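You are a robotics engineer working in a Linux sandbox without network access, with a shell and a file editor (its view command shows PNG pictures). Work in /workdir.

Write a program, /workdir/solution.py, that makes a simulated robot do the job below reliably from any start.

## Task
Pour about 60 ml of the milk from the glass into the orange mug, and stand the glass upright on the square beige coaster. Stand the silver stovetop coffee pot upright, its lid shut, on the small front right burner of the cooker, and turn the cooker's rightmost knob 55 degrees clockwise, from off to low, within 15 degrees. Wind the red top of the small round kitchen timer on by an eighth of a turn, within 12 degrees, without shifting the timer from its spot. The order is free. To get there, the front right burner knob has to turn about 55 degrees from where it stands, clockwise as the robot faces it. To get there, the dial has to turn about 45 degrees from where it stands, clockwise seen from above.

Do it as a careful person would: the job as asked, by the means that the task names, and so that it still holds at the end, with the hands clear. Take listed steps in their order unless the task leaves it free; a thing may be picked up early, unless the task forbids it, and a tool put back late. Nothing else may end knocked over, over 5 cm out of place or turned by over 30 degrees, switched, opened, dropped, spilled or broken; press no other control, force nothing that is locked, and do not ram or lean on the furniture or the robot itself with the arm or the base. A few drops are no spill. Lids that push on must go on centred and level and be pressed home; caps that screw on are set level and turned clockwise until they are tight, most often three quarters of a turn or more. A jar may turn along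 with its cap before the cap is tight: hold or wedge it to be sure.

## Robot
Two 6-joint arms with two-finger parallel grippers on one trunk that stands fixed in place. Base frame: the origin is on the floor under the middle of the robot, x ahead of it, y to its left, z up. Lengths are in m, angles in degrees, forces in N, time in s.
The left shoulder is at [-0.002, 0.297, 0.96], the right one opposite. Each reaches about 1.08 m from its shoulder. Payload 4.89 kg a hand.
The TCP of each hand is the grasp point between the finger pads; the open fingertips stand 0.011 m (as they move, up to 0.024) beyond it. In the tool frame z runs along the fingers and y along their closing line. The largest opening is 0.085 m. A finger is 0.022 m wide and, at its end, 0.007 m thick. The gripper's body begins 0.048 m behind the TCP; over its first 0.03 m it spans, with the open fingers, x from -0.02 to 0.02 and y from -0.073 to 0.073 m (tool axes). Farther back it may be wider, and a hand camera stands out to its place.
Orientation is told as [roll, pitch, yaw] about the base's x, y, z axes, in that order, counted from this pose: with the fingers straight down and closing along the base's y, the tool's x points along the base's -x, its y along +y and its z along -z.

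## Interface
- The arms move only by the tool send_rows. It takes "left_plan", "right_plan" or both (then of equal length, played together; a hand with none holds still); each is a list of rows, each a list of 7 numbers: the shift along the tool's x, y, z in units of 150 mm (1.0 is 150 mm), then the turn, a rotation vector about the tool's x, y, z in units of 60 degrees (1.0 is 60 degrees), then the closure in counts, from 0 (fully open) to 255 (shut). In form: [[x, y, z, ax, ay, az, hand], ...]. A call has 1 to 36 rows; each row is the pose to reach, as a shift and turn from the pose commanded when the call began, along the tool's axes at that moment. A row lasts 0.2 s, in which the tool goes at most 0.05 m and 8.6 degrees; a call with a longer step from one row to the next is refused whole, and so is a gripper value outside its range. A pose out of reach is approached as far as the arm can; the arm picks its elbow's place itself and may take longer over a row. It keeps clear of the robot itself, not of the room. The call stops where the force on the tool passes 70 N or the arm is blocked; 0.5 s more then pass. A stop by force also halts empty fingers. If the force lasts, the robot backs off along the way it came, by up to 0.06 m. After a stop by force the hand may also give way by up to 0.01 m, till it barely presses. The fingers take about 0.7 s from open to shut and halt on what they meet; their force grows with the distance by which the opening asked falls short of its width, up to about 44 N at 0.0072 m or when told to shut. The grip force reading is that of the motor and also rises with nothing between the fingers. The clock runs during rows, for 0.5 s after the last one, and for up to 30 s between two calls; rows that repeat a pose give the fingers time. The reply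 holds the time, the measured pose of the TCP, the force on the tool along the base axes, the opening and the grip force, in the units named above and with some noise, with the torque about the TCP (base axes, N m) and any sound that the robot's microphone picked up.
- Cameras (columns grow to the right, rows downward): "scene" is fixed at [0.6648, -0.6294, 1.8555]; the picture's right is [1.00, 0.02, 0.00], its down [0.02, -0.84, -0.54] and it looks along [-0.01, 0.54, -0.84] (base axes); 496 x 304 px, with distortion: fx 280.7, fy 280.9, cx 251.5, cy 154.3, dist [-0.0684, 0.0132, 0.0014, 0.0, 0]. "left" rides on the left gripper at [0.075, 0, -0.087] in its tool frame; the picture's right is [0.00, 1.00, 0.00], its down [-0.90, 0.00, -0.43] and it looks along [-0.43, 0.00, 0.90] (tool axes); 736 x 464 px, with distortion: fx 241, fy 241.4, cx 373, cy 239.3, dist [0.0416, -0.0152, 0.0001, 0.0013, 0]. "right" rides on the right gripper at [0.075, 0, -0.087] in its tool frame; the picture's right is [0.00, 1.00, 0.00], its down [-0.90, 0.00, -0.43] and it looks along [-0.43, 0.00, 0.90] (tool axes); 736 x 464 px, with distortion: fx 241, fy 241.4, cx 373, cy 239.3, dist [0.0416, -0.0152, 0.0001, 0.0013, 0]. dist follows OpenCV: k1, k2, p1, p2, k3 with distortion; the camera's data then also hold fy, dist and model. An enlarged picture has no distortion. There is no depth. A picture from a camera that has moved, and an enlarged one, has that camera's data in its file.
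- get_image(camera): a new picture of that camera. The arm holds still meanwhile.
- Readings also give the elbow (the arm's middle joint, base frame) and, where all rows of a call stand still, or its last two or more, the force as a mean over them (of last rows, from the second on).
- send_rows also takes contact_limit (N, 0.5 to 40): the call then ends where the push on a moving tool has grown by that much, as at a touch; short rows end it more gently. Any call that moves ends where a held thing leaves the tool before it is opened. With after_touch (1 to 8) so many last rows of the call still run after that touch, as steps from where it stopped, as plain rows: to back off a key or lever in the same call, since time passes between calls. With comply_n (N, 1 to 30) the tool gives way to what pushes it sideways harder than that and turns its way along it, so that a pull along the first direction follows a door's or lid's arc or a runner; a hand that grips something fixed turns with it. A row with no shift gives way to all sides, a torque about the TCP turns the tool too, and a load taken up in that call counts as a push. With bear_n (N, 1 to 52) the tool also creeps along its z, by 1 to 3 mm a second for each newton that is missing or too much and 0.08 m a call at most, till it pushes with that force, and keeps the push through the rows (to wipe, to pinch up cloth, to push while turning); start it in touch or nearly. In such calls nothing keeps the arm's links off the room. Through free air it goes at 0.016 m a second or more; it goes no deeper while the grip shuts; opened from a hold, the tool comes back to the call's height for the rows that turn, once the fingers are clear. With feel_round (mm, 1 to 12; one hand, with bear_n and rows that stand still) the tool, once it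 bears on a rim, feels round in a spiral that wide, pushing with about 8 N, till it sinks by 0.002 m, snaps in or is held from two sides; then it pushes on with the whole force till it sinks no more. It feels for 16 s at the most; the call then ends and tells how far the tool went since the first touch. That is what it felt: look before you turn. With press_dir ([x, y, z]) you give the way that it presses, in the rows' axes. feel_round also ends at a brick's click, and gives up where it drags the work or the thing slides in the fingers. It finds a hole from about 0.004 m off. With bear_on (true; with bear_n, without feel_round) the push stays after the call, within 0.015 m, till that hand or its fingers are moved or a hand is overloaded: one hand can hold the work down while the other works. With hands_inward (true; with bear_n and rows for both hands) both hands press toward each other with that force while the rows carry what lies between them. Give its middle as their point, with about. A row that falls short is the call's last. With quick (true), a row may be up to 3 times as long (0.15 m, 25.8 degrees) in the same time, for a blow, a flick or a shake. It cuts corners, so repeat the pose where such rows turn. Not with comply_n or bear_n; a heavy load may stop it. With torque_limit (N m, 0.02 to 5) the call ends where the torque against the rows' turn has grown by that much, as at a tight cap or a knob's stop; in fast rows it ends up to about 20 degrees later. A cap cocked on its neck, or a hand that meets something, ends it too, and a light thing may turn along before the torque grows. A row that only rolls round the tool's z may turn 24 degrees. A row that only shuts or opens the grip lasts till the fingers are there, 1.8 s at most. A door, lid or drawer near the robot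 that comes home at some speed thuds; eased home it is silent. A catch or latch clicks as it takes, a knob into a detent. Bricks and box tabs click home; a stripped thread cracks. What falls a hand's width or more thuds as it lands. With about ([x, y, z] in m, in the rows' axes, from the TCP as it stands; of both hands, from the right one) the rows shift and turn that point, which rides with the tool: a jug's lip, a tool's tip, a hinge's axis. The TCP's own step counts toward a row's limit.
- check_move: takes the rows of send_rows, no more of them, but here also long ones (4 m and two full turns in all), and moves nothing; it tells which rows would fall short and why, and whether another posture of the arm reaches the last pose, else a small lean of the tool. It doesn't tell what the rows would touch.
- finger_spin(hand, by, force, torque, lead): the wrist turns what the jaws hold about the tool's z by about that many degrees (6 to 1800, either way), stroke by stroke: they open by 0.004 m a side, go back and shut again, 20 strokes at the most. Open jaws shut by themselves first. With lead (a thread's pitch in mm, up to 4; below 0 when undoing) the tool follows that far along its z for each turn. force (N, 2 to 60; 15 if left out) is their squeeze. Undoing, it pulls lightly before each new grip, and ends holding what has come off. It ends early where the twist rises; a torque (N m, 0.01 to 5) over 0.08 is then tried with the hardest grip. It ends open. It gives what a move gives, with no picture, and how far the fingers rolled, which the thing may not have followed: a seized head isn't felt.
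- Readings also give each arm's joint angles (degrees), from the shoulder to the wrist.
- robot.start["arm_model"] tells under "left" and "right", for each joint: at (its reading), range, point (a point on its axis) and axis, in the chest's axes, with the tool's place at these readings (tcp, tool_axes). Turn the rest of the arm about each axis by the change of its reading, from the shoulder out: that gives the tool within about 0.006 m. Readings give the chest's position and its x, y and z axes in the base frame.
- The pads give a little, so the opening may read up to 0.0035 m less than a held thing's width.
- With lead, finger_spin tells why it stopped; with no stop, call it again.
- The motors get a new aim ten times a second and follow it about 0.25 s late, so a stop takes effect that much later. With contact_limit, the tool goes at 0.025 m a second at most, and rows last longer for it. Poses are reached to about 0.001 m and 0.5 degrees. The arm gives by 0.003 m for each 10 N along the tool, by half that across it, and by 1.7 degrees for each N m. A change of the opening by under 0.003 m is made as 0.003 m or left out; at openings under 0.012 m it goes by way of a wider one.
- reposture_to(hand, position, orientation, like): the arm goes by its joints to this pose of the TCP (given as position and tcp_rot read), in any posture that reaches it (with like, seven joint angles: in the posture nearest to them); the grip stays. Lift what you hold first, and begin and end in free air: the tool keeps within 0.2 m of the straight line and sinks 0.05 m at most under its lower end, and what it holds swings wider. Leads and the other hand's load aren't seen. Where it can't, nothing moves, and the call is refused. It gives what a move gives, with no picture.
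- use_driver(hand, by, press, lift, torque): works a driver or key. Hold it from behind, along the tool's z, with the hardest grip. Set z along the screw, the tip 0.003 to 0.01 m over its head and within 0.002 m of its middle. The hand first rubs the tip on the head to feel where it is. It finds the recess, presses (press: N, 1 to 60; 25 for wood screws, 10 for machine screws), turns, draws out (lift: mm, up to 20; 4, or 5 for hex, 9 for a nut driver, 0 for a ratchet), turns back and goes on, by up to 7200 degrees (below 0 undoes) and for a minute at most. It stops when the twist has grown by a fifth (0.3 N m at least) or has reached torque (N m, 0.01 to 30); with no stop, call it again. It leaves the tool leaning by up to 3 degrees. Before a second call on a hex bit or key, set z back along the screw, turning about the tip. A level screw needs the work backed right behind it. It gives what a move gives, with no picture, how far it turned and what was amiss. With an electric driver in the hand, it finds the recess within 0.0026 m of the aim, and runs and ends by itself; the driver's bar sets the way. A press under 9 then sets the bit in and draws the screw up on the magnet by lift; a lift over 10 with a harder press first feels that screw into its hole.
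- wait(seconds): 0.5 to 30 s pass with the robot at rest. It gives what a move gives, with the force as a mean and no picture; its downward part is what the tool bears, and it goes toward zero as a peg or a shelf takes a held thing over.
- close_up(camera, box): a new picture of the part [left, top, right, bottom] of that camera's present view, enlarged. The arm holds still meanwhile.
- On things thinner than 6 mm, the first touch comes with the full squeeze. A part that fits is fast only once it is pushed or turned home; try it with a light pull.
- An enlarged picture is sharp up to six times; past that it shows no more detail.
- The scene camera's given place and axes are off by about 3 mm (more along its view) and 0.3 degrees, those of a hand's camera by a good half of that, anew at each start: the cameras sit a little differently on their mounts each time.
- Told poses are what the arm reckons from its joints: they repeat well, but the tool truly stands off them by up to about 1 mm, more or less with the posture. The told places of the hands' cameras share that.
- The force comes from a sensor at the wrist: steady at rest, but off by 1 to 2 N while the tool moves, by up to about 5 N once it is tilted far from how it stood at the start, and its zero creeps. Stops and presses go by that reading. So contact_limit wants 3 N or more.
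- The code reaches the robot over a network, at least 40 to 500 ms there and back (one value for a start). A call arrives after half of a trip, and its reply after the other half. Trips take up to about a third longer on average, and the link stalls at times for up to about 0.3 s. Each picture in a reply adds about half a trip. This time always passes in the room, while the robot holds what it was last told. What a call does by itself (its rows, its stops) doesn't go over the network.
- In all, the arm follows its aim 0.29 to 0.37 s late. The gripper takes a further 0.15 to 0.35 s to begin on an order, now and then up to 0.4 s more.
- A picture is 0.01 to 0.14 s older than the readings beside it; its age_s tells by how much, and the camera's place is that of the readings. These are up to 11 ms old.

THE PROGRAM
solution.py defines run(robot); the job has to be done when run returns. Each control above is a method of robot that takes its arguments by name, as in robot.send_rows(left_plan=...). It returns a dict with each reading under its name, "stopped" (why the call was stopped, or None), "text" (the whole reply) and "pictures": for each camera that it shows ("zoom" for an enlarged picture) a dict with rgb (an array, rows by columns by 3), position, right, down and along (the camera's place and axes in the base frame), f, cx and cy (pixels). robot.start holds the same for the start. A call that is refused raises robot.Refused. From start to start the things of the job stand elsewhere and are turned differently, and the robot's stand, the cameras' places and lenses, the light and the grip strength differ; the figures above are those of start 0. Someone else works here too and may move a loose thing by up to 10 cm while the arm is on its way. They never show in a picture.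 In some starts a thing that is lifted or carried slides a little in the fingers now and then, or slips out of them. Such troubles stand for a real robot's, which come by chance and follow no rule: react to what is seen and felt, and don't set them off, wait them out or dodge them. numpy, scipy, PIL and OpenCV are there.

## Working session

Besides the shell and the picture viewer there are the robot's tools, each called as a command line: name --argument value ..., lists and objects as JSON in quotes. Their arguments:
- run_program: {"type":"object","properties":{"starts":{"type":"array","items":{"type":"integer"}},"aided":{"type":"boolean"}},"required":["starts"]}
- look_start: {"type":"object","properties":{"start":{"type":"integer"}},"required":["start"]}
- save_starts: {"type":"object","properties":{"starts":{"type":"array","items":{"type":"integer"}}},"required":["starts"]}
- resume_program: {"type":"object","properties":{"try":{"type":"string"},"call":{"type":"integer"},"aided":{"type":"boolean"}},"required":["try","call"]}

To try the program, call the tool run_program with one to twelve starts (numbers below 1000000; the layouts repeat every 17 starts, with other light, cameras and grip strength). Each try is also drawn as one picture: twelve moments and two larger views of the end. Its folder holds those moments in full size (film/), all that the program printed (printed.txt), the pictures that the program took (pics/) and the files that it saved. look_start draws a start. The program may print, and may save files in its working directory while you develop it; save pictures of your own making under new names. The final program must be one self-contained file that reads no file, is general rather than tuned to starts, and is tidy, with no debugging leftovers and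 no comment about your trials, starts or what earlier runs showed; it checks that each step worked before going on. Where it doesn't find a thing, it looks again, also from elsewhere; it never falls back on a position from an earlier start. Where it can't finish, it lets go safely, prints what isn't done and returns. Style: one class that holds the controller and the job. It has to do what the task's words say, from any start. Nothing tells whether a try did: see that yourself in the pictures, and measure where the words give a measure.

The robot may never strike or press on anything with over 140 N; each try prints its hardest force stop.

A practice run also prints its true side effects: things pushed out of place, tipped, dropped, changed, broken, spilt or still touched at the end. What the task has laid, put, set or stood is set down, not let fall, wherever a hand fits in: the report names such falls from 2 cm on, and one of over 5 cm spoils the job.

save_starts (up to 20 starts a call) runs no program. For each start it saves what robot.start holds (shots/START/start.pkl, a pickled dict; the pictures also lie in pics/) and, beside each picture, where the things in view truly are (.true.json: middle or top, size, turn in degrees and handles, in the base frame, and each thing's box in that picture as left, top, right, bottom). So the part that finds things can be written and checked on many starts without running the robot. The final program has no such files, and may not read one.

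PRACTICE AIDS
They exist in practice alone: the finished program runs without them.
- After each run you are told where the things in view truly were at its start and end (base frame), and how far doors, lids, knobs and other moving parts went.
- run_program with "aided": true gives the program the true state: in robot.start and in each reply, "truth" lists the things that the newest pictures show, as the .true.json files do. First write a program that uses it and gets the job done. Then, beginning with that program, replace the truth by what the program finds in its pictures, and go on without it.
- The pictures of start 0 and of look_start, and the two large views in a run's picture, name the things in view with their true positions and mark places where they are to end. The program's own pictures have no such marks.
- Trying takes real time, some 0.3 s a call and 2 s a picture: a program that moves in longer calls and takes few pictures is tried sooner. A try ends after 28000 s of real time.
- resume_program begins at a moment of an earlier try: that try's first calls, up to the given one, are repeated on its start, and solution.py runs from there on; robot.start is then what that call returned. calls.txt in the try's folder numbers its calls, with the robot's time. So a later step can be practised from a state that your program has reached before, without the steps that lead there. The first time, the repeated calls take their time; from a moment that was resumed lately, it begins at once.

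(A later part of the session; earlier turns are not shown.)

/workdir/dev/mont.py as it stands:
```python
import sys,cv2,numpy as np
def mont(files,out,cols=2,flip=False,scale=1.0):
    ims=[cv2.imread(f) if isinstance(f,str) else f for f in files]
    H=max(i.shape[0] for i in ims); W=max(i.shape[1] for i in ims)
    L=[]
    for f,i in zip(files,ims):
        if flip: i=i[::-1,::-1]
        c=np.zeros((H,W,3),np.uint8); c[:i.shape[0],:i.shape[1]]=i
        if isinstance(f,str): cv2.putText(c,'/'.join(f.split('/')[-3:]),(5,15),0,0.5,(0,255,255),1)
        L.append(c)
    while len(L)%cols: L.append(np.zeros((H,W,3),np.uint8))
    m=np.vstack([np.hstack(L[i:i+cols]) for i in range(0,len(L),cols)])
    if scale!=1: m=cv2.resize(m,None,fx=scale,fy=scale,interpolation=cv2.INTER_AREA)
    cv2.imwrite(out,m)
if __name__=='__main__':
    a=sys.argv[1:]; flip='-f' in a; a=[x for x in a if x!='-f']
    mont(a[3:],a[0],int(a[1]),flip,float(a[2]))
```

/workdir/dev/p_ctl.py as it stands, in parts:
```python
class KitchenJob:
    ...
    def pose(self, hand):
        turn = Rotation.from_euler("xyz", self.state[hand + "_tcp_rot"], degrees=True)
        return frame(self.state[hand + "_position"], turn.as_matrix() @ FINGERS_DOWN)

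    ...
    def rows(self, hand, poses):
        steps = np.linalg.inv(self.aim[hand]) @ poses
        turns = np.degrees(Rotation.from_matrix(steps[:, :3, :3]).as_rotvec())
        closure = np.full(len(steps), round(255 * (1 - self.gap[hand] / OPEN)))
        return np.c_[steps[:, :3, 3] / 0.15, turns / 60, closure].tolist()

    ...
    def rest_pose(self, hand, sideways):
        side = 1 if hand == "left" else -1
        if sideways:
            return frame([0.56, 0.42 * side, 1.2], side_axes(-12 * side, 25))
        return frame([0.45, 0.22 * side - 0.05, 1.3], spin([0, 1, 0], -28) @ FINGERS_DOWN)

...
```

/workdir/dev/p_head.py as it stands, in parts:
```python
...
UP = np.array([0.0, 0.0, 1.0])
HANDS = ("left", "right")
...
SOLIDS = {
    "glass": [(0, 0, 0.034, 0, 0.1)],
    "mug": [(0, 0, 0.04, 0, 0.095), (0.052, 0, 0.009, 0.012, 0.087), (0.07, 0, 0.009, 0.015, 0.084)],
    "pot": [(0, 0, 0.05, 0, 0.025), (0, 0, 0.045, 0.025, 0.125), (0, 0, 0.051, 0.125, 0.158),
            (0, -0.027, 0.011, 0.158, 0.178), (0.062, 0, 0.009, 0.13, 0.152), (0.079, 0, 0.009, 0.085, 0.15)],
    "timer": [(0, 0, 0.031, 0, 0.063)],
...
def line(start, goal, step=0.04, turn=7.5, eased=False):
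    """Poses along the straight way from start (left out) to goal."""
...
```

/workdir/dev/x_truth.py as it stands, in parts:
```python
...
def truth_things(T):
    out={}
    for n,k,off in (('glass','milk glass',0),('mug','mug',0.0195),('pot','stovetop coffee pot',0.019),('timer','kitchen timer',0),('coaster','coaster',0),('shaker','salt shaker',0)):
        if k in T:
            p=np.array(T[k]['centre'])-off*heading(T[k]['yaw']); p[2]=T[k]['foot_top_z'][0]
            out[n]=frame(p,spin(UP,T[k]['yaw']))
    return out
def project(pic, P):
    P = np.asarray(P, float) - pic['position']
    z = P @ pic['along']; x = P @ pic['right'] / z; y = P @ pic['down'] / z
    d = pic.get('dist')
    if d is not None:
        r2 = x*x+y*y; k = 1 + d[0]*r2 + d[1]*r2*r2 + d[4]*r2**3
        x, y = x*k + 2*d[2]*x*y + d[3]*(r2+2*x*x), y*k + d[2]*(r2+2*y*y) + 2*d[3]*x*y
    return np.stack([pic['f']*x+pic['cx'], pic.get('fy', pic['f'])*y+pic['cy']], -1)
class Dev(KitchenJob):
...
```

run_program --starts '[0]' --aided true

```text
start 0: the program ran to its end; ended at 210 s after 122 calls; force stops 0; side effects: spilled 21 ml or g; something was spilt; picture: runs/005_start0/film.png
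truly, at the start (base frame, m): milk glass middle [0.96, -0.265, 0.96], turned 173.0 degrees; mug middle [0.956, -0.074, 0.958], turned -154.0 degrees; coaster middle [0.732, -0.392, 0.913], turned 144.0 degrees; stovetop coffee pot middle [0.757, 0.025, 0.985], turned 54.0 degrees; front right burner top [0.645, 0.28, 0.928], turned -90.0 degrees; front right burner knob middle [1.005, 0.16, 1.05], turned to 0.0 degrees (shut 0.0, open 165.0); dial middle [0.691, -0.279, 0.958], turned to 0.0 degrees (shut 0.0, open 355.0); kitchen timer middle [0.691, -0.279, 0.927], turned -5.0 degrees
truly, at the end (base frame, m): milk glass middle [0.733, -0.392, 0.967], turned 166.0 degrees; mug middle [0.956, -0.074, 0.958], turned -154.0 degrees; coaster middle [0.732, -0.392, 0.913], turned 144.0 degrees; stovetop coffee pot middle [0.654, 0.298, 1.003], turned 64.0 degrees; front right burner top [0.645, 0.28, 0.928], turned -90.0 degrees; front right burner knob middle [1.005, 0.16, 1.05], turned to 49.6 degrees (shut 0.0, open 165.0); dial middle [0.69, -0.279, 0.958], turned to 44.4 degrees (shut 0.0, open 355.0); kitchen timer middle [0.69, -0.279, 0.927], turned -6.0 degrees; stovetop coffee pot lid middle [0.648, 0.28, 1.083], turned to -0.0 degrees (shut 0.0, open 105.0); back right burner knob middle [1.005, 0.28, 1.05], turned to 0.0 degrees (shut 0.0, open 165.0)
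truly, parts that move: front right burner knob turns from 0 (shut) to 165 (open) degrees: 0 at the start, 0 to 55.1 on the way, 49.6 at the end; dial turns from 0 (shut) to 355 (open) degrees: 0 at the start, 0 to 45.5 on the way, 44.4 at the end; stovetop coffee pot lid turns from 0 (shut) to 105 (open) degrees: -0 at the start, -0 to -0 on the way, -0 at the end; pan cabinet drawer slides from 0 (shut) to 404 (open) mm: 0 at the start, 0 to 0 on the way, 0 at the end; back right burner knob turns from 0 (shut) to 165 (open) degrees: 0 at the start, 0 to 0 on the way, 0 at the end; oven knob turns from 0 (shut) to 240 (open) degrees: 0 at the start, 0 to 0 on the way, 0 at the end; dill shaker flap turns from 0 (shut) to 130 (open) degrees: -0 at the start, -0 to -0 on the way, -0 at the end; cloves shaker flap turns from 0 (shut) to 130 (open) degrees: -0 at the start, -0 to -0 on the way, -0 at the end
lies on the row's line, as far along as the tool got [0.7316, -0.3919, 0.9639] err [0. 0. 0.] F [1.1, 3.7, -6.2] None M [0.04, -0.44, -0.33] gap 0.0634 43.9 ["stopped in row 9 (right hand): the force on the tool changed by as much as was asked; the commanded pose now lies on the row's line, as far along as the tool got"]
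     {'name': 'milk glass', 'centre': [0.733, -0.392, 0.967], 'yaw': 166.0, 'tilt': 0, 'foot_top_z': [0.917, 1.017]}
down t 176.2 None [0.7316, -0.3918, 0.9637] err [ 0.   0.1 -0.2] F [1.0, 3.6, -4.6] [1.0, 3.67, -4.71] M [0.08, -0.46, -0.33] gap 0.0634 42.4 []
back t 179.9 None [0.6232, -0.4352, 0.9931] err [-0.3  0.1  0.4] F [1.0, 3.7, -3.8] None M [0.07, -0.51, -0.32] gap 0.0851 0.1 []
     {'name': 'milk glass', 'centre': [0.733, -0.392, 0.967], 'yaw': 166.0, 'tilt': 0, 'foot_top_z': [0.917, 1.017]}
snap right placed 179.9
snap right timer 190.2
shut t 195.4 None [0.6899, -0.2799, 0.967] err [-1.1 -0.9 -1. ] F [-0.4, 0.1, 0.2] [-0.12, -0.06, 0.26] M [-0.01, -0.05, 0.01] gap 0.0617 43.3 []
     {'name': 'dial', 'centre': [0.69, -0.279, 0.958], 'now': 0.0}
     {'name': 'kitchen timer', 'centre': [0.69, -0.279, 0.927], 'yaw': -5.0, 'tilt': 0, 'foot_top_z': [0.91, 0.945]}
press t 197.4 None [0.69, -0.2799, 0.967] err [0. 0. 0.] F [-2.5, -0.5, 14.8] [-2.38, -0.56, 14.07] M [0.0, 0.14, 0.02] gap 0.0617 43.4 []
     {'name': 'dial', 'centre': [0.69, -0.279, 0.958], 'now': 0.0}
     {'name': 'kitchen timer', 'centre': [0.69, -0.279, 0.927], 'yaw': -5.0, 'tilt': 0, 'foot_top_z': [0.91, 0.944]}
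turned t 201.4 None [0.6893, -0.2791, 0.9671] err [0. 0. 0.] F [-3.2, -0.3, 14.7] None M [-0.02, 0.12, 0.03] gap 0.0617 43.9 []
     {'name': 'dial', 'centre': [0.69, -0.279, 0.958], 'now': 45.5}
     {'name': 'kitchen timer', 'centre': [0.69, -0.279, 0.927], 'yaw': -5.0, 'tilt': 0, 'foot_top_z': [0.91, 0.944]}
open t 203.5 None [0.6893, -0.2791, 0.9671] err [0. 0. 0.] F [-0.4, -0.2, 0.1] [-0.39, -0.07, 0.19] M [0.02, -0.04, 0.01] gap 0.0851 0.1 []
     {'name': 'dial', 'centre': [0.69, -0.279, 0.958], 'now': 45.1}
     {'name': 'kitchen timer', 'centre': [0.69, -0.279, 0.927], 'yaw': -6.0, 'tilt': 0, 'foot_top_z': [0.91, 0.944]}
snap right timer 205.8
done t 205.8 None [0.6921, -0.2789, 1.0606] err [0. 0. 0.] F [0.0, 0.1, -0.6] None M [-0.03, 0.0, 0.01] gap 0.0851 0.1 []
     {'name': 'dial', 'centre': [0.69, -0.279, 0.958], 'now': 44.9}
     {'name': 'kitchen timer', 'centre': [0.69, -0.279, 0.927], 'yaw': -6.0, 'tilt': 0, 'foot_top_z': [0.91, 0.944]}
```

```bash
cd /workdir; cut -c1-330 runs/005_start0/printed.txt | head -90; ls runs/005_start0/pics/*.png | xargs -n1 basename | tr '\n' ' '
```

```text
snap left survey 3.5
snap right survey 3.5
snap left rest 12.3
snap right rest 12.3
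pre t 17.6 None [0.6304, 0.002, 0.9927] err [-0.9  0.6 -1.4] F [-0.1, -0.6, -1.1] None M [0.12, -0.21, 0.1] gap 0.0851 0.0 []
snap left pre 17.6
snap left near 20.2
at t 24.2 None [0.7484, 0.0101, 0.9761] err [-1.4  0.2 -1.3] F [-0.7, -0.3, -1.0] None M [0.09, -0.19, 0.06] gap 0.0851 0.1 []
     {'name': 'stovetop coffee pot', 'centre': [0.757, 0.025, 0.985], 'yaw': 54.0, 'tilt': 0, 'foot_top_z': [0.91, 1.061]}
snap left at 24.2
shut t 28.9 None [0.7482, 0.01, 0.9764] err [-1.6  0.1 -1. ] F [0.0, -0.1, -0.4] [-0.51, -0.29, -0.88] M [0.14, -0.12, 0.16] gap 0.0815 43.5 []
     {'name': 'stovetop coffee pot', 'centre': [0.758, 0.025, 0.985], 'yaw': 54.0, 'tilt': 0, 'foot_top_z': [0.91, 1.061]}
snap left shut 28.9
weight 6.76
lifted t 32.4 None [0.7481, 0.0099, 1.0062] err [-1.7 -0.  -1.2] F [-0.1, 0.2, -7.8] [-0.24, 0.1, -7.83] M [0.1, -0.31, 0.02] gap 0.0815 42.7 []
     {'name': 'stovetop coffee pot', 'centre': [0.758, 0.025, 1.015], 'yaw': 54.0, 'tilt': 0, 'foot_top_z': [0.939, 1.09]}
snap left lifted 32.4
snap right side 35.4
over t 43.7 None [0.648, 0.281, 1.0199] err [-0.8 -0.  -0.5] F [0.0, -0.8, -7.2] None M [0.11, -0.24, 0.12] gap 0.0815 42.4 []
     {'name': 'stovetop coffee pot', 'centre': [0.654, 0.298, 1.028], 'yaw': 64.0, 'tilt': 0, 'foot_top_z': [0.953, 1.104]}
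snap left over 43.7
down t 46.9 stopped in row 9 (left hand): the force on the tool changed by as much as was asked; the commanded pose now lies on the row's line, as far along as the tool got [0.6479, 0.2814, 0.9947] err [0. 0. 0.] F [0.0, -0.4, -4.9] None M [0.04, -0.17, 0.07] gap 0.0812 42.2 ["stopped in row 9 (left hand): the force on the tool 
     {'name': 'stovetop coffee pot', 'centre': [0.654, 0.298, 1.003], 'yaw': 64.0, 'tilt': 0, 'foot_top_z': [0.928, 1.079]}
weight 4.43
open t 49.8 None [0.6482, 0.2806, 0.995] err [ 0.3 -0.8  0.3] F [-0.1, 0.5, -0.8] [-0.12, 0.21, -2.18] M [0.1, -0.15, -0.06] gap 0.0851 0.2 []
     {'name': 'stovetop coffee pot', 'centre': [0.654, 0.298, 1.003], 'yaw': 64.0, 'tilt': 0, 'foot_top_z': [0.928, 1.079]}
back t 51.8 None [0.5662, 0.2595, 1.0065] err [-0.4 -0.1 -0.2] F [-0.1, -1.0, -1.2] None M [0.13, -0.23, 0.14] gap 0.0851 0.0 []
     {'name': 'stovetop coffee pot', 'centre': [0.654, 0.298, 1.003], 'yaw': 64.0, 'tilt': 0, 'foot_top_z': [0.928, 1.079]}
snap left placed 51.8
snap left knob 56.8
knob at t 61.2 None [0.9781, 0.1598, 1.0536] err [-0.1 -0.2  0. ] F [-0.1, 0.2, -1.0] None M [0.08, -0.18, 0.03] gap 0.0347 0.1 []
snap left knob at 61.2
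knob shut t 63.4 None [0.9781, 0.1601, 1.0537] err [-0.1  0.1  0.1] F [0.1, 0.9, 0.3] [-0.39, 0.55, -0.63] M [0.11, 0.23, 0.07] gap 0.0112 43.8 []
     {'name': 'front right burner knob', 'centre': [1.005, 0.16, 1.05], 'now': 0.0}
turn 20 t 65.2 None [0.9779, 0.1589, 1.0536] err [-0.3  0.1  0.3] F [0.3, -0.3, -1.0] None M [0.09, -0.16, 0.11] gap 0.0112 44.1 []
     {'name': 'front right burner knob', 'centre': [1.005, 0.16, 1.05], 'now': 20.0}
turn 40 t 66.9 None [0.978, 0.1579, 1.0529] err [-0.2  0.2  0.2] F [0.0, -1.3, -0.7] None M [0.09, -0.15, 0.09] gap 0.0112 43.8 []
     {'name': 'front right burner knob', 'centre': [1.005, 0.16, 1.05], 'now': 40.2}
turn 55 t 68.6 None [0.9779, 0.1571, 1.0522] err [-0.3  0.   0.2] F [0.0, -0.1, -0.9] None M [0.08, -0.48, -0.29] gap 0.0112 43.4 ['heard: click']
     {'name': 'front right burner knob', 'centre': [1.005, 0.16, 1.05], 'now': 55.1}
knob off t 71.6 None [0.9185, 0.1505, 1.057] err [-0.3  0.3  0.2] F [0.3, 0.9, -1.5] None M [0.1, -0.26, -0.07] gap 0.0347 0.1 []
     {'name': 'front right burner knob', 'centre': [1.005, 0.16, 1.05], 'now': 49.6}
snap left knob done 71.6
snap right pre 83.1
snap right near 85.5
at t 89.2 None [0.9585, -0.2634, 0.9561] err [-1.5  1.6  0.1] F [0.2, 3.7, -3.6] None M [0.09, -0.49, -0.32] gap 0.0851 0.1 []
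     {'name': 'milk glass', 'centre': [0.96, -0.265, 0.96], 'yaw': 173.0, 'tilt': 0, 'foot_top_z': [0.91, 1.01]}
shut t 93.2 None [0.9584, -0.2637, 0.9566] err [-1.6  1.3  0.6] F [0.3, 3.9, -3.5] [0.22, 3.69, -3.46] M [0.09, -0.46, -0.35] gap 0.0634 43.7 []
     {'name': 'milk glass', 'centre': [0.96, -0.264, 0.96], 'yaw': 174.0, 'tilt': 0, 'foot_top_z': [0.91, 1.01]}
snap right shut 93.2
weight 3.5800000000000005
lifted t 96.9 None [0.959, -0.2637, 0.9812] err [-1.   1.3  0.2] F [0.8, 4.0, -7.2] [0.64, 3.84, -7.23] M [0.11, -0.5, -0.31] gap 0.0634 43.3 []
     {'name': 'milk glass', 'centre': [0.96, -0.264, 0.985], 'yaw': 174.0, 'tilt': 0, 'foot_top_z': [0.935, 1.035]}
snap right lifted 96.9
(np.float64(11.211702110968034), np.float64(101.21170211096803))
weight 7.37
snap right before pour 101.5
tilted 47.8 53.4 t 108.0 None [0.9868, -0.1398, 1.0641] err [-1.8  1.5  0.3] F [3.1, 3.5, -7.7] None M [-0.08, -0.59, -0.41] gap 0.0634 43.7 []
     {'name': 'milk glass', 'centre': [0.988, -0.138, 1.066], 'yaw': 168.0, 'tilt': 54, 'foot_top_z': [0.999, 1.134]}
     {'name': 'mug', 'centre': [0.956, -0.074, 0.958], 'yaw': -154.0, 'tilt': 0, 'foot_top_z': [0.91, 1.005]}
snap right pouring 108.0
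snap left pouring 108.0
hold t 111.2 None [0.987, -0.1399, 1.0637] err [-1.6  1.4 -0.1] F [3.0, 3.7, -7.3] [2.95, 3.63, -7.32] M [-0.09, -0.56, -0.43] gap 0.0634 43.1 []
hold t 112.8 None [0.987, -0.1399, 1.0637] err [-1.6  1.4 -0.1] F [2.8, 3.6, -7.5] [2.94, 3.63, -7.32] M [-0.08, -0.58, -0.42] gap 0.0634 43.0 []
hold t 114.4 None [0.987, -0.1399, 1.0637] err [-1.6  1.4 -0.1] F [3.0, 3.6, -7.4] [2.92, 3.6, -7.31] M [-0.08, -0.59, -0.41] gap 0.0634 44.1 []
weight 7.02
upright t 121.7 None [0.993, -0.1695, 1.0018] err [-1.4  1.4  0.2] F [2.0, 3.9, -7.1] [1.78, 3.95, -7.02] M [-0.04, -0.51, -0.38] gap 0.0634 43.2 []
     {'name': 'milk glass', 'centre': [0.994, -0.17, 1.005], 'yaw': 155.0, 'tilt': 0, 'foot_top_z': [0.955, 1.056]}
snap right after pour 121.7
tilted 53.4 57.9 t 129.7 None [0.9869, -0.1397, 1.065] err [-1.7  1.8 -0.1] F [3.0, 3.8, -7.2] None M [-0.08, -0.58, -0.46] gap 0.0634 43.1 []
     {'name': 'milk glass', 'centre': [0.988, -0.138, 1.067], 'yaw': 171.0, 'tilt': 58, 'foot_top_z': [1.001, 1.133]}
     {'name': 'mug', 'centre': [0.956, -0.074, 0.958], 'yaw': -154.0, 'tilt': 0, 'foot_top_z': [0.91, 1.005]}
snap right pouring 129.7
snap left pouring 129.7
hold t 132.7 None [0.9869, -0.1397, 1.0649] err [-1.7  1.8 -0.2] F [3.0, 3.7, -7.3] [3.2, 3.58, -7.29] M [-0.08, -0.59, -0.44] gap 0.0634 43.2 []
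hold t 134.4 None [0.9869, -0.1397, 1.0649] err [-1.7  1.8 -0.2] F [3.2, 3.7, -7.4] [3.17, 3.57, -7.27] M [-0.09, -0.61, -0.44] gap 0.0634 43.9 []
hold t 136.0 None [0.9869, -0.1397, 1.0649] err [-1.7  1.8 -0.2] F [3.1, 3.5, -7.3] [3.16, 3.57, -7.27] M [-0.09, -0.59, -0.4] gap 0.0634 43.3 []
weight 6.87
upright t 143.4 None [0.9931, -0.1696, 1.0017] err [-1.3  1.3  0.1] F [1.4, 4.1, -6.8] [1.67, 3.99, -6.87] M [-0.07, -0.51, -0.43] gap 0.0634 43.2 []
     {'name': 'milk glass', 'centre': [0.994, -0.17, 1.005], 'yaw': 156.0, 'tilt': 0, 'foot_top_z': [0.955, 1.055]}
snap right after pour 143.4
tilted 57.9 61.9 t 151.8 None [0.987, -0.139, 1.0657] err [-1.6  2.4 -0. ] F [3.1, 3.7, -7.2] None M [-0.08, -0.59, -0.43] gap 0.0634 43.2 []
     {'name': 'milk glass', 'centre': [0.988, -0.137, 1.068], 'yaw': 173.0, 'tilt': 62, 'foot_top_z': [1.003, 1.133]}
     {'name': 'mug', 'centre': [0.956, -0.074, 0.958], 'yaw': -154.0, 'tilt': 0, 'foot_top_z': [0.91, 1.005]}
snap right pouring 151.8
snap left pouring 151.8
hold t 154.9 None [0.9871, -0.1391, 1.0656] err [-1.5  2.3 -0.1] F [3.2, 3.6, -7.5] [3.16, 3.71, -7.48] M [-0.07, -0.65, -0.43] gap 0.0634 43.6 []
hold t 156.5 None [0.9871, -0.1391, 1.0657] err [-1.5  2.3 -0. ] F [3.2, 3.8, -7.5] [3.14, 3.7, -7.47] M [-0.08, -0.66, -0.46] gap 0.0634 42.9 []
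hold t 158.1 None [0.9871, -0.1391, 1.0657] err [-1.5  2.3 -0. ] F [3.1, 3.8, -7.4] [3.15, 3.66, -7.45] M [-0.08, -0.64, -0.46] gap 0.0634 42.7 []
weight 6.85
000_left.png 000_right.png 000_scene.png 003_left.png 004_right.png 008_left.png 009_right.png 012_left.png 014_left.png 017_left.png 020_left.png 024_left.png 027_right.png 028_zoom.png 032_left.png 038_left.png 041_left.png 042_zoom.png 044_left.png 053_left.png 054_zoom.png 060_right.png 061_zoom.png 063_right.png 068_right.png 072_right.png 076_right.png 077_zoom.png 080_right.png 081_left.png 082_zoom.png 091_right.png 092_zoom.png 096_right.png 097_left.png 098_zoom.png 106_right.png 107_zoom.png 111_right.png 112_left.png 113_zoom.png 121_right.png 122_zoom.png 125_right.png 130_right.png 131_zoom.png 136_right.png 138_zoom.png 146_right.png 147_zoom.png 
```

```bash
cd /workdir/runs/005_start0/pics; python3 ../../../dev/mont.py /tmp/a.png 2 1 061_zoom.png 076_right.png 080_right.png 082_zoom.png 098_zoom.png 113_zoom.png 122_zoom.png 131_zoom.png;  python3 ../../../dev/mont.py /tmp/b.png 2 1 012_left.png 017_left.png 020_left.png 028_zoom.png 032_left.png 038_left.png 044_left.png 054_zoom.png; sed -n 90,100p ../printed.txt | cut -c1-300
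```

```text
weight 6.85
upright t 165.7 None [0.9933, -0.1689, 1.0014] err [-1.1  2.  -0.2] F [2.1, 3.9, -6.8] [1.87, 3.93, -6.85] M [-0.03, -0.51, -0.36] gap 0.0634 43.6 []
     {'name': 'milk glass', 'centre': [0.995, -0.169, 1.005], 'yaw': 155.0, 'tilt': 0, 'foot_top_z': [0.955, 1.055]}
snap right after pour 165.7
over t 171.5 None [0.7313, -0.392, 0.9885] err [-0.7  0.   0.5] F [1.2, 3.9, -6.7] None M [0.05, -0.49, -0.33] gap 0.0634 43.5 []
     {'name': 'milk glass', 'centre': [0.732, -0.392, 0.992], 'yaw': 166.0, 'tilt': 0, 'foot_top_z': [0.941, 1.042]}
snap right over 171.5
down t 174.6 stopped in row 9 (right hand): the force on the tool changed by as much as was asked; the commanded pose now lies on the row's line, as far along as the tool got [0.7316, -0.3919, 0.9639] err [0. 0. 0.] F [1.1, 3.7, -6.2] None M [0.04, -0.44, -0.33] gap 0.0634 43.9 ["stopped in row 9 (r
     {'name': 'milk glass', 'centre': [0.733, -0.392, 0.967], 'yaw': 166.0, 'tilt': 0, 'foot_top_z': [0.917, 1.017]}
down t 176.2 None [0.7316, -0.3918, 0.9637] err [ 0.   0.1 -0.2] F [1.0, 3.6, -4.6] [1.0, 3.67, -4.71] M [0.08, -0.46, -0.33] gap 0.0634 42.4 []
back t 179.9 None [0.6232, -0.4352, 0.9931] err [-0.3  0.1  0.4] F [1.0, 3.7, -3.8] None M [0.07, -0.51, -0.32] gap 0.0851 0.1 []
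```

View /tmp/a.png

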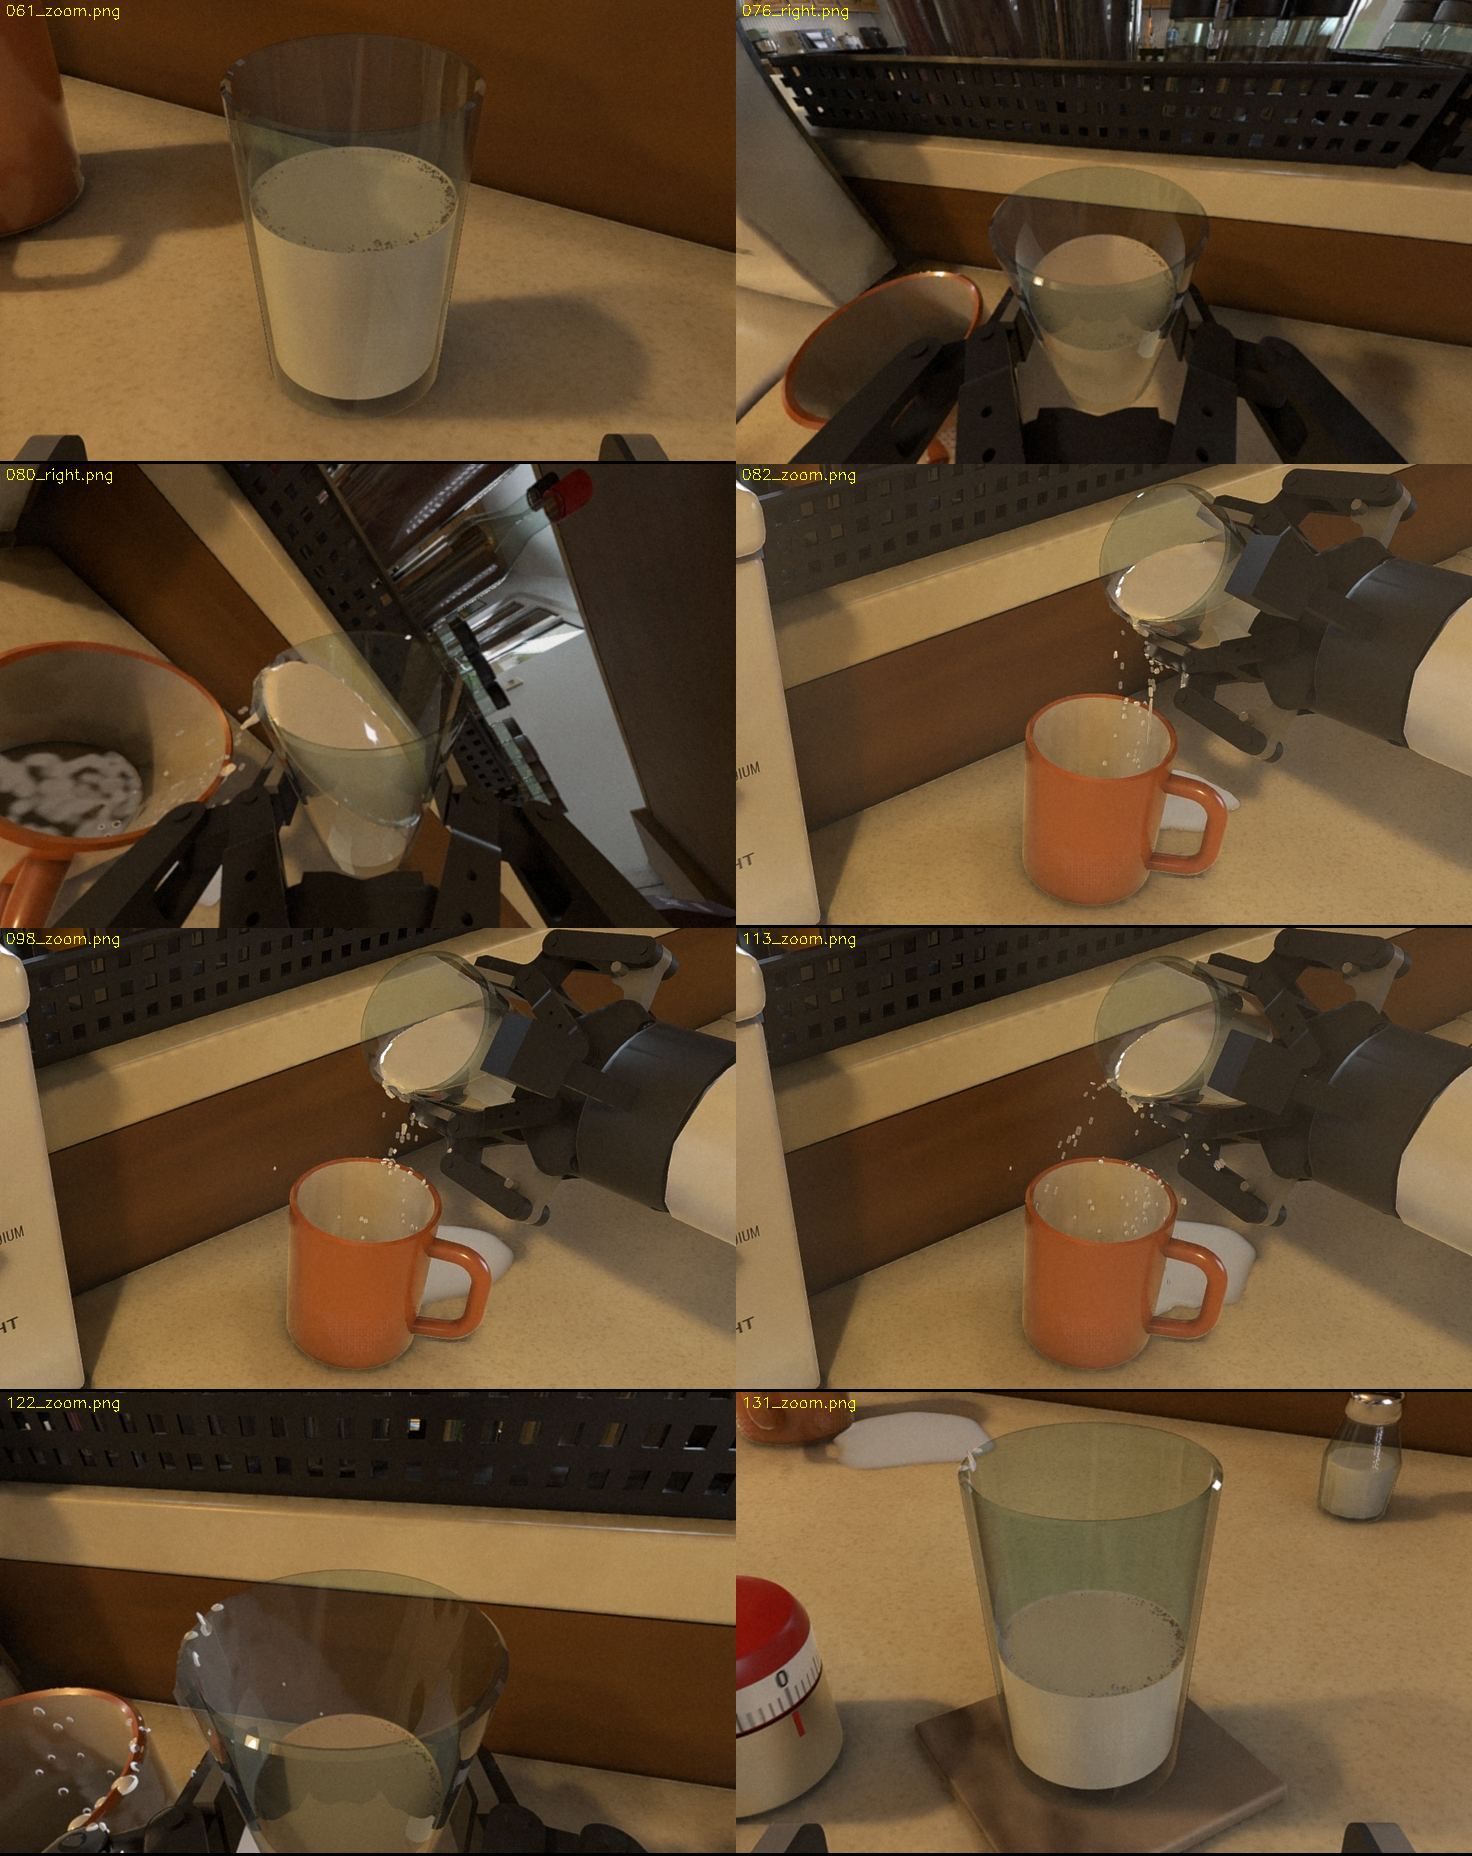

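View /tmp/b.png

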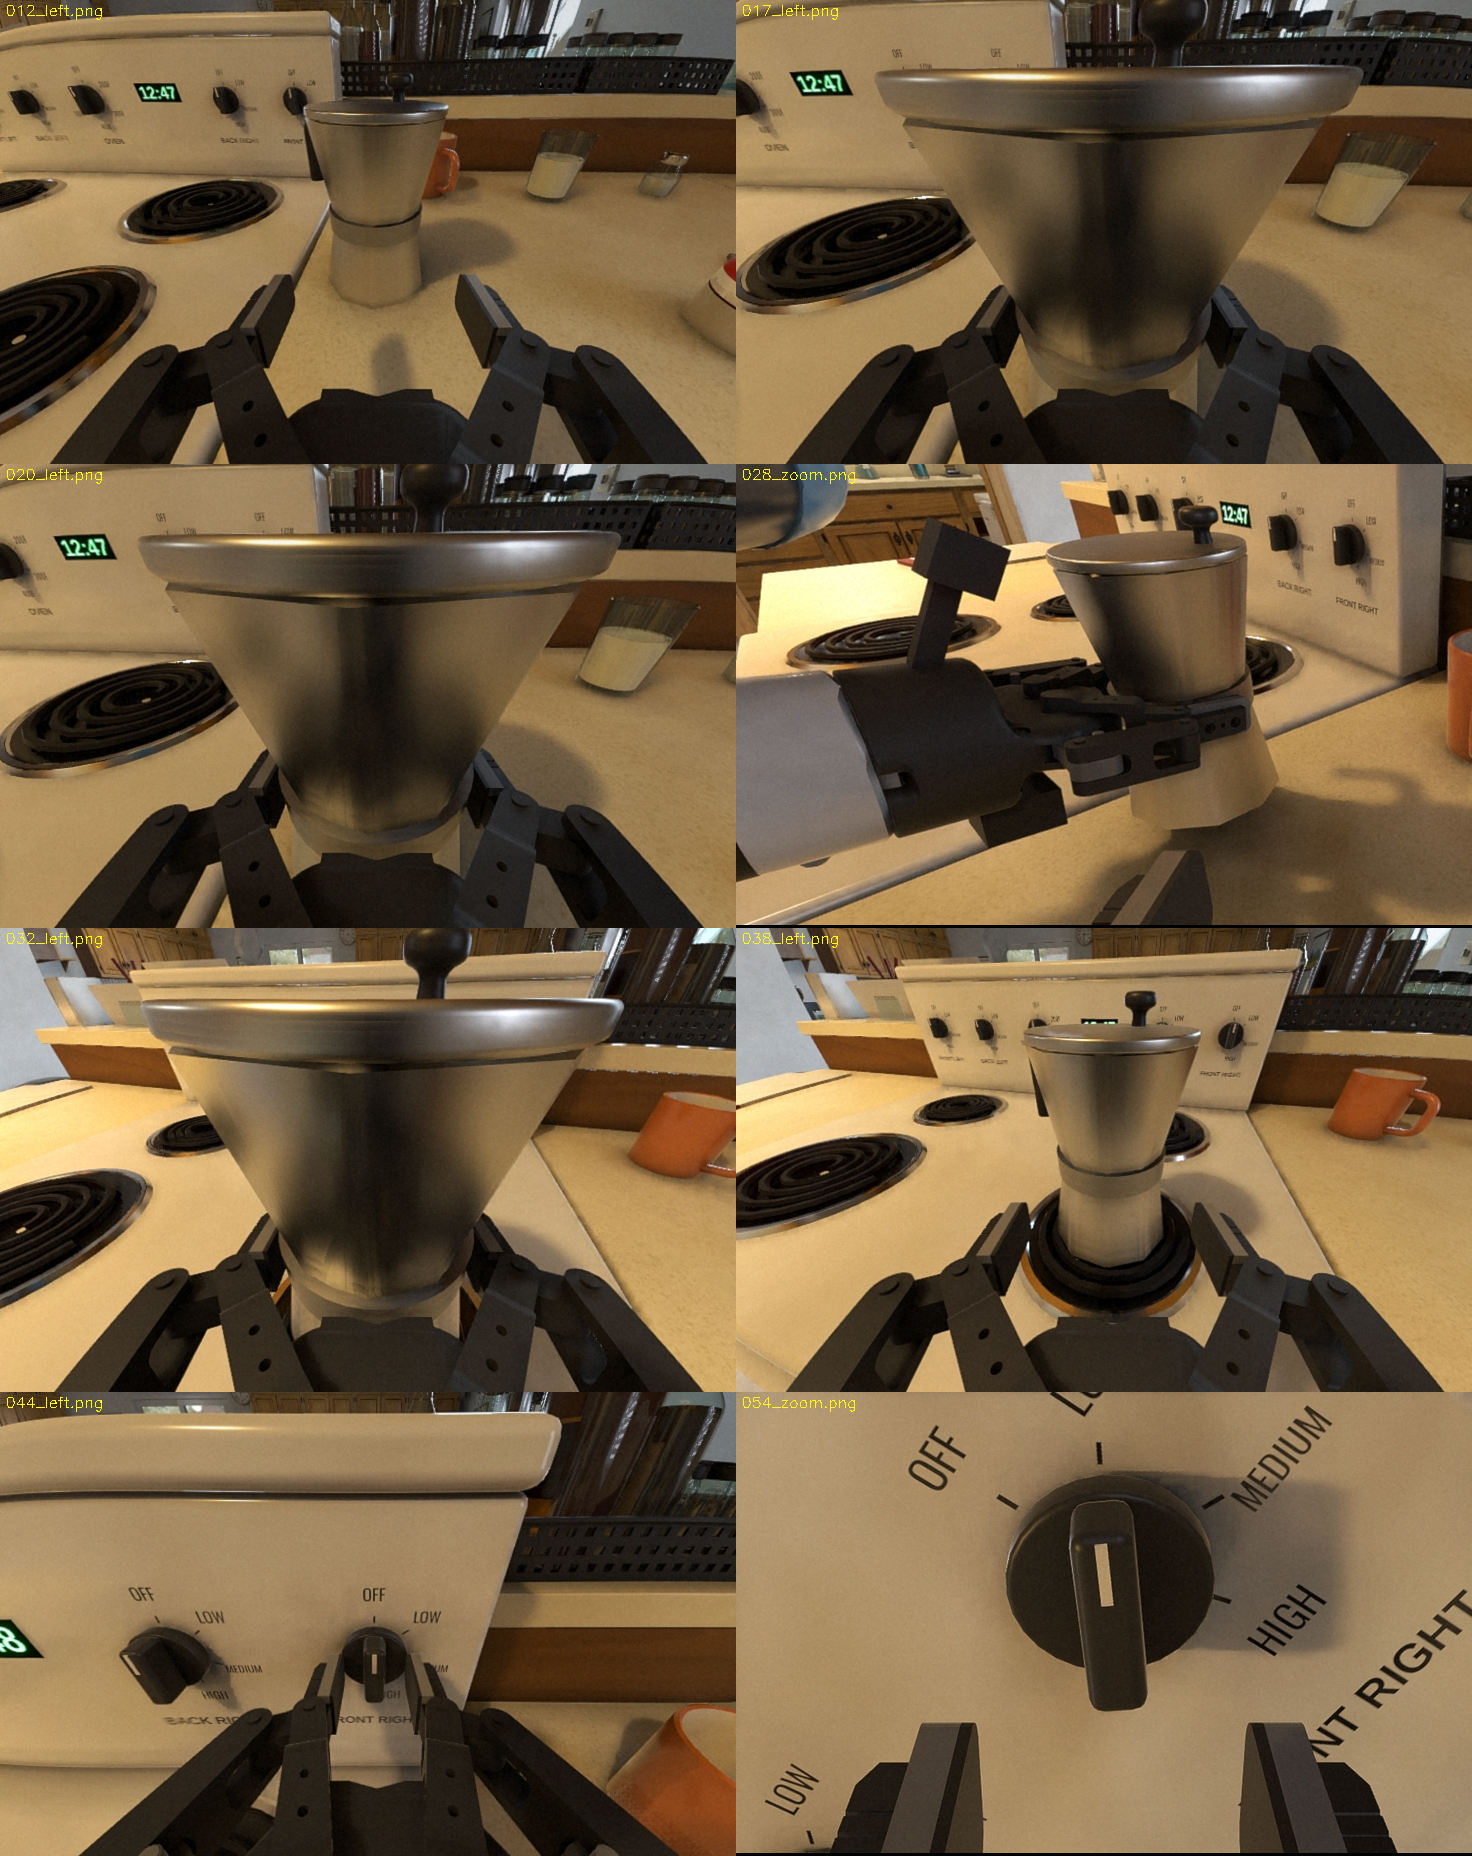

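```bash
cd /workdir; cat > dev/x_survey.py <<'EOF'
def run(robot):
    j = Dev(robot); T = {t['name']: t for t in robot.start['truth']}
    j.burner = np.array(T['front right burner']['top'])
    L = {h: line(j.aim[h], j.rest_pose(h, False)) for h in HANDS}; n = max(len(v) for v in L.values())
    L = {h: np.concatenate([v, [v[-1]]*(n+1-len(v))]) for h, v in L.items()}
    j.state = robot.send_rows(**{h+'_plan': j.rows(h, L[h]) for h in HANDS})
    for h in HANDS: j.aim[h] = j.pose(h)
    corners = np.array([[x, y, z] for x in (-0.15, 0.43) for y in (-0.88, -0.12) for z in (0.91, 1.02)]) + j.burner*[1, 1, 0]
    out = {}
    for cam in ('left', 'right', 'scene'):
        r = robot.get_image(camera=cam); pic = r['pictures'][cam]; T.update({t['name']: t for t in r['truth']})
        uv = project(pic, corners); H, W = pic['rgb'].shape[:2]
        lo, hi = np.maximum(uv.min(0), 0), np.minimum(uv.max(0), [W, H])
        r = robot.close_up(camera=cam, box=[int(v) for v in (*lo, *hi)]); T.update({t['name']: t for t in r['truth']})
    pic = robot.get_image(camera='right')['pictures']['right']
    j.things = truth_things(T)
    for n, p in j.things.items():
        P = p[:3, 3] + UP*SOLIDS[n][0][4]/2 + UP*(0.075 if n == 'pot' else 0)
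        c = project(pic, P); half = (0.12 if n == 'pot' else 0.085)*pic['f']/((P-pic['position'])@pic['along'])
        robot.close_up(camera='right', box=[int(max(0, c[0]-half)), int(max(0, c[1]-half)), int(min(736, c[0]+half)), int(min(464, c[1]+half))])
    pickle.dump({'truth': T, 'state': {k: v for k, v in j.state.items() if k != 'pictures'}}, open('truth.pkl', 'wb'))
EOF
cat dev/p_head.py dev/p_ctl.py dev/x_truth.py dev/x_survey.py > solution.py
```

```text
(no output)
```

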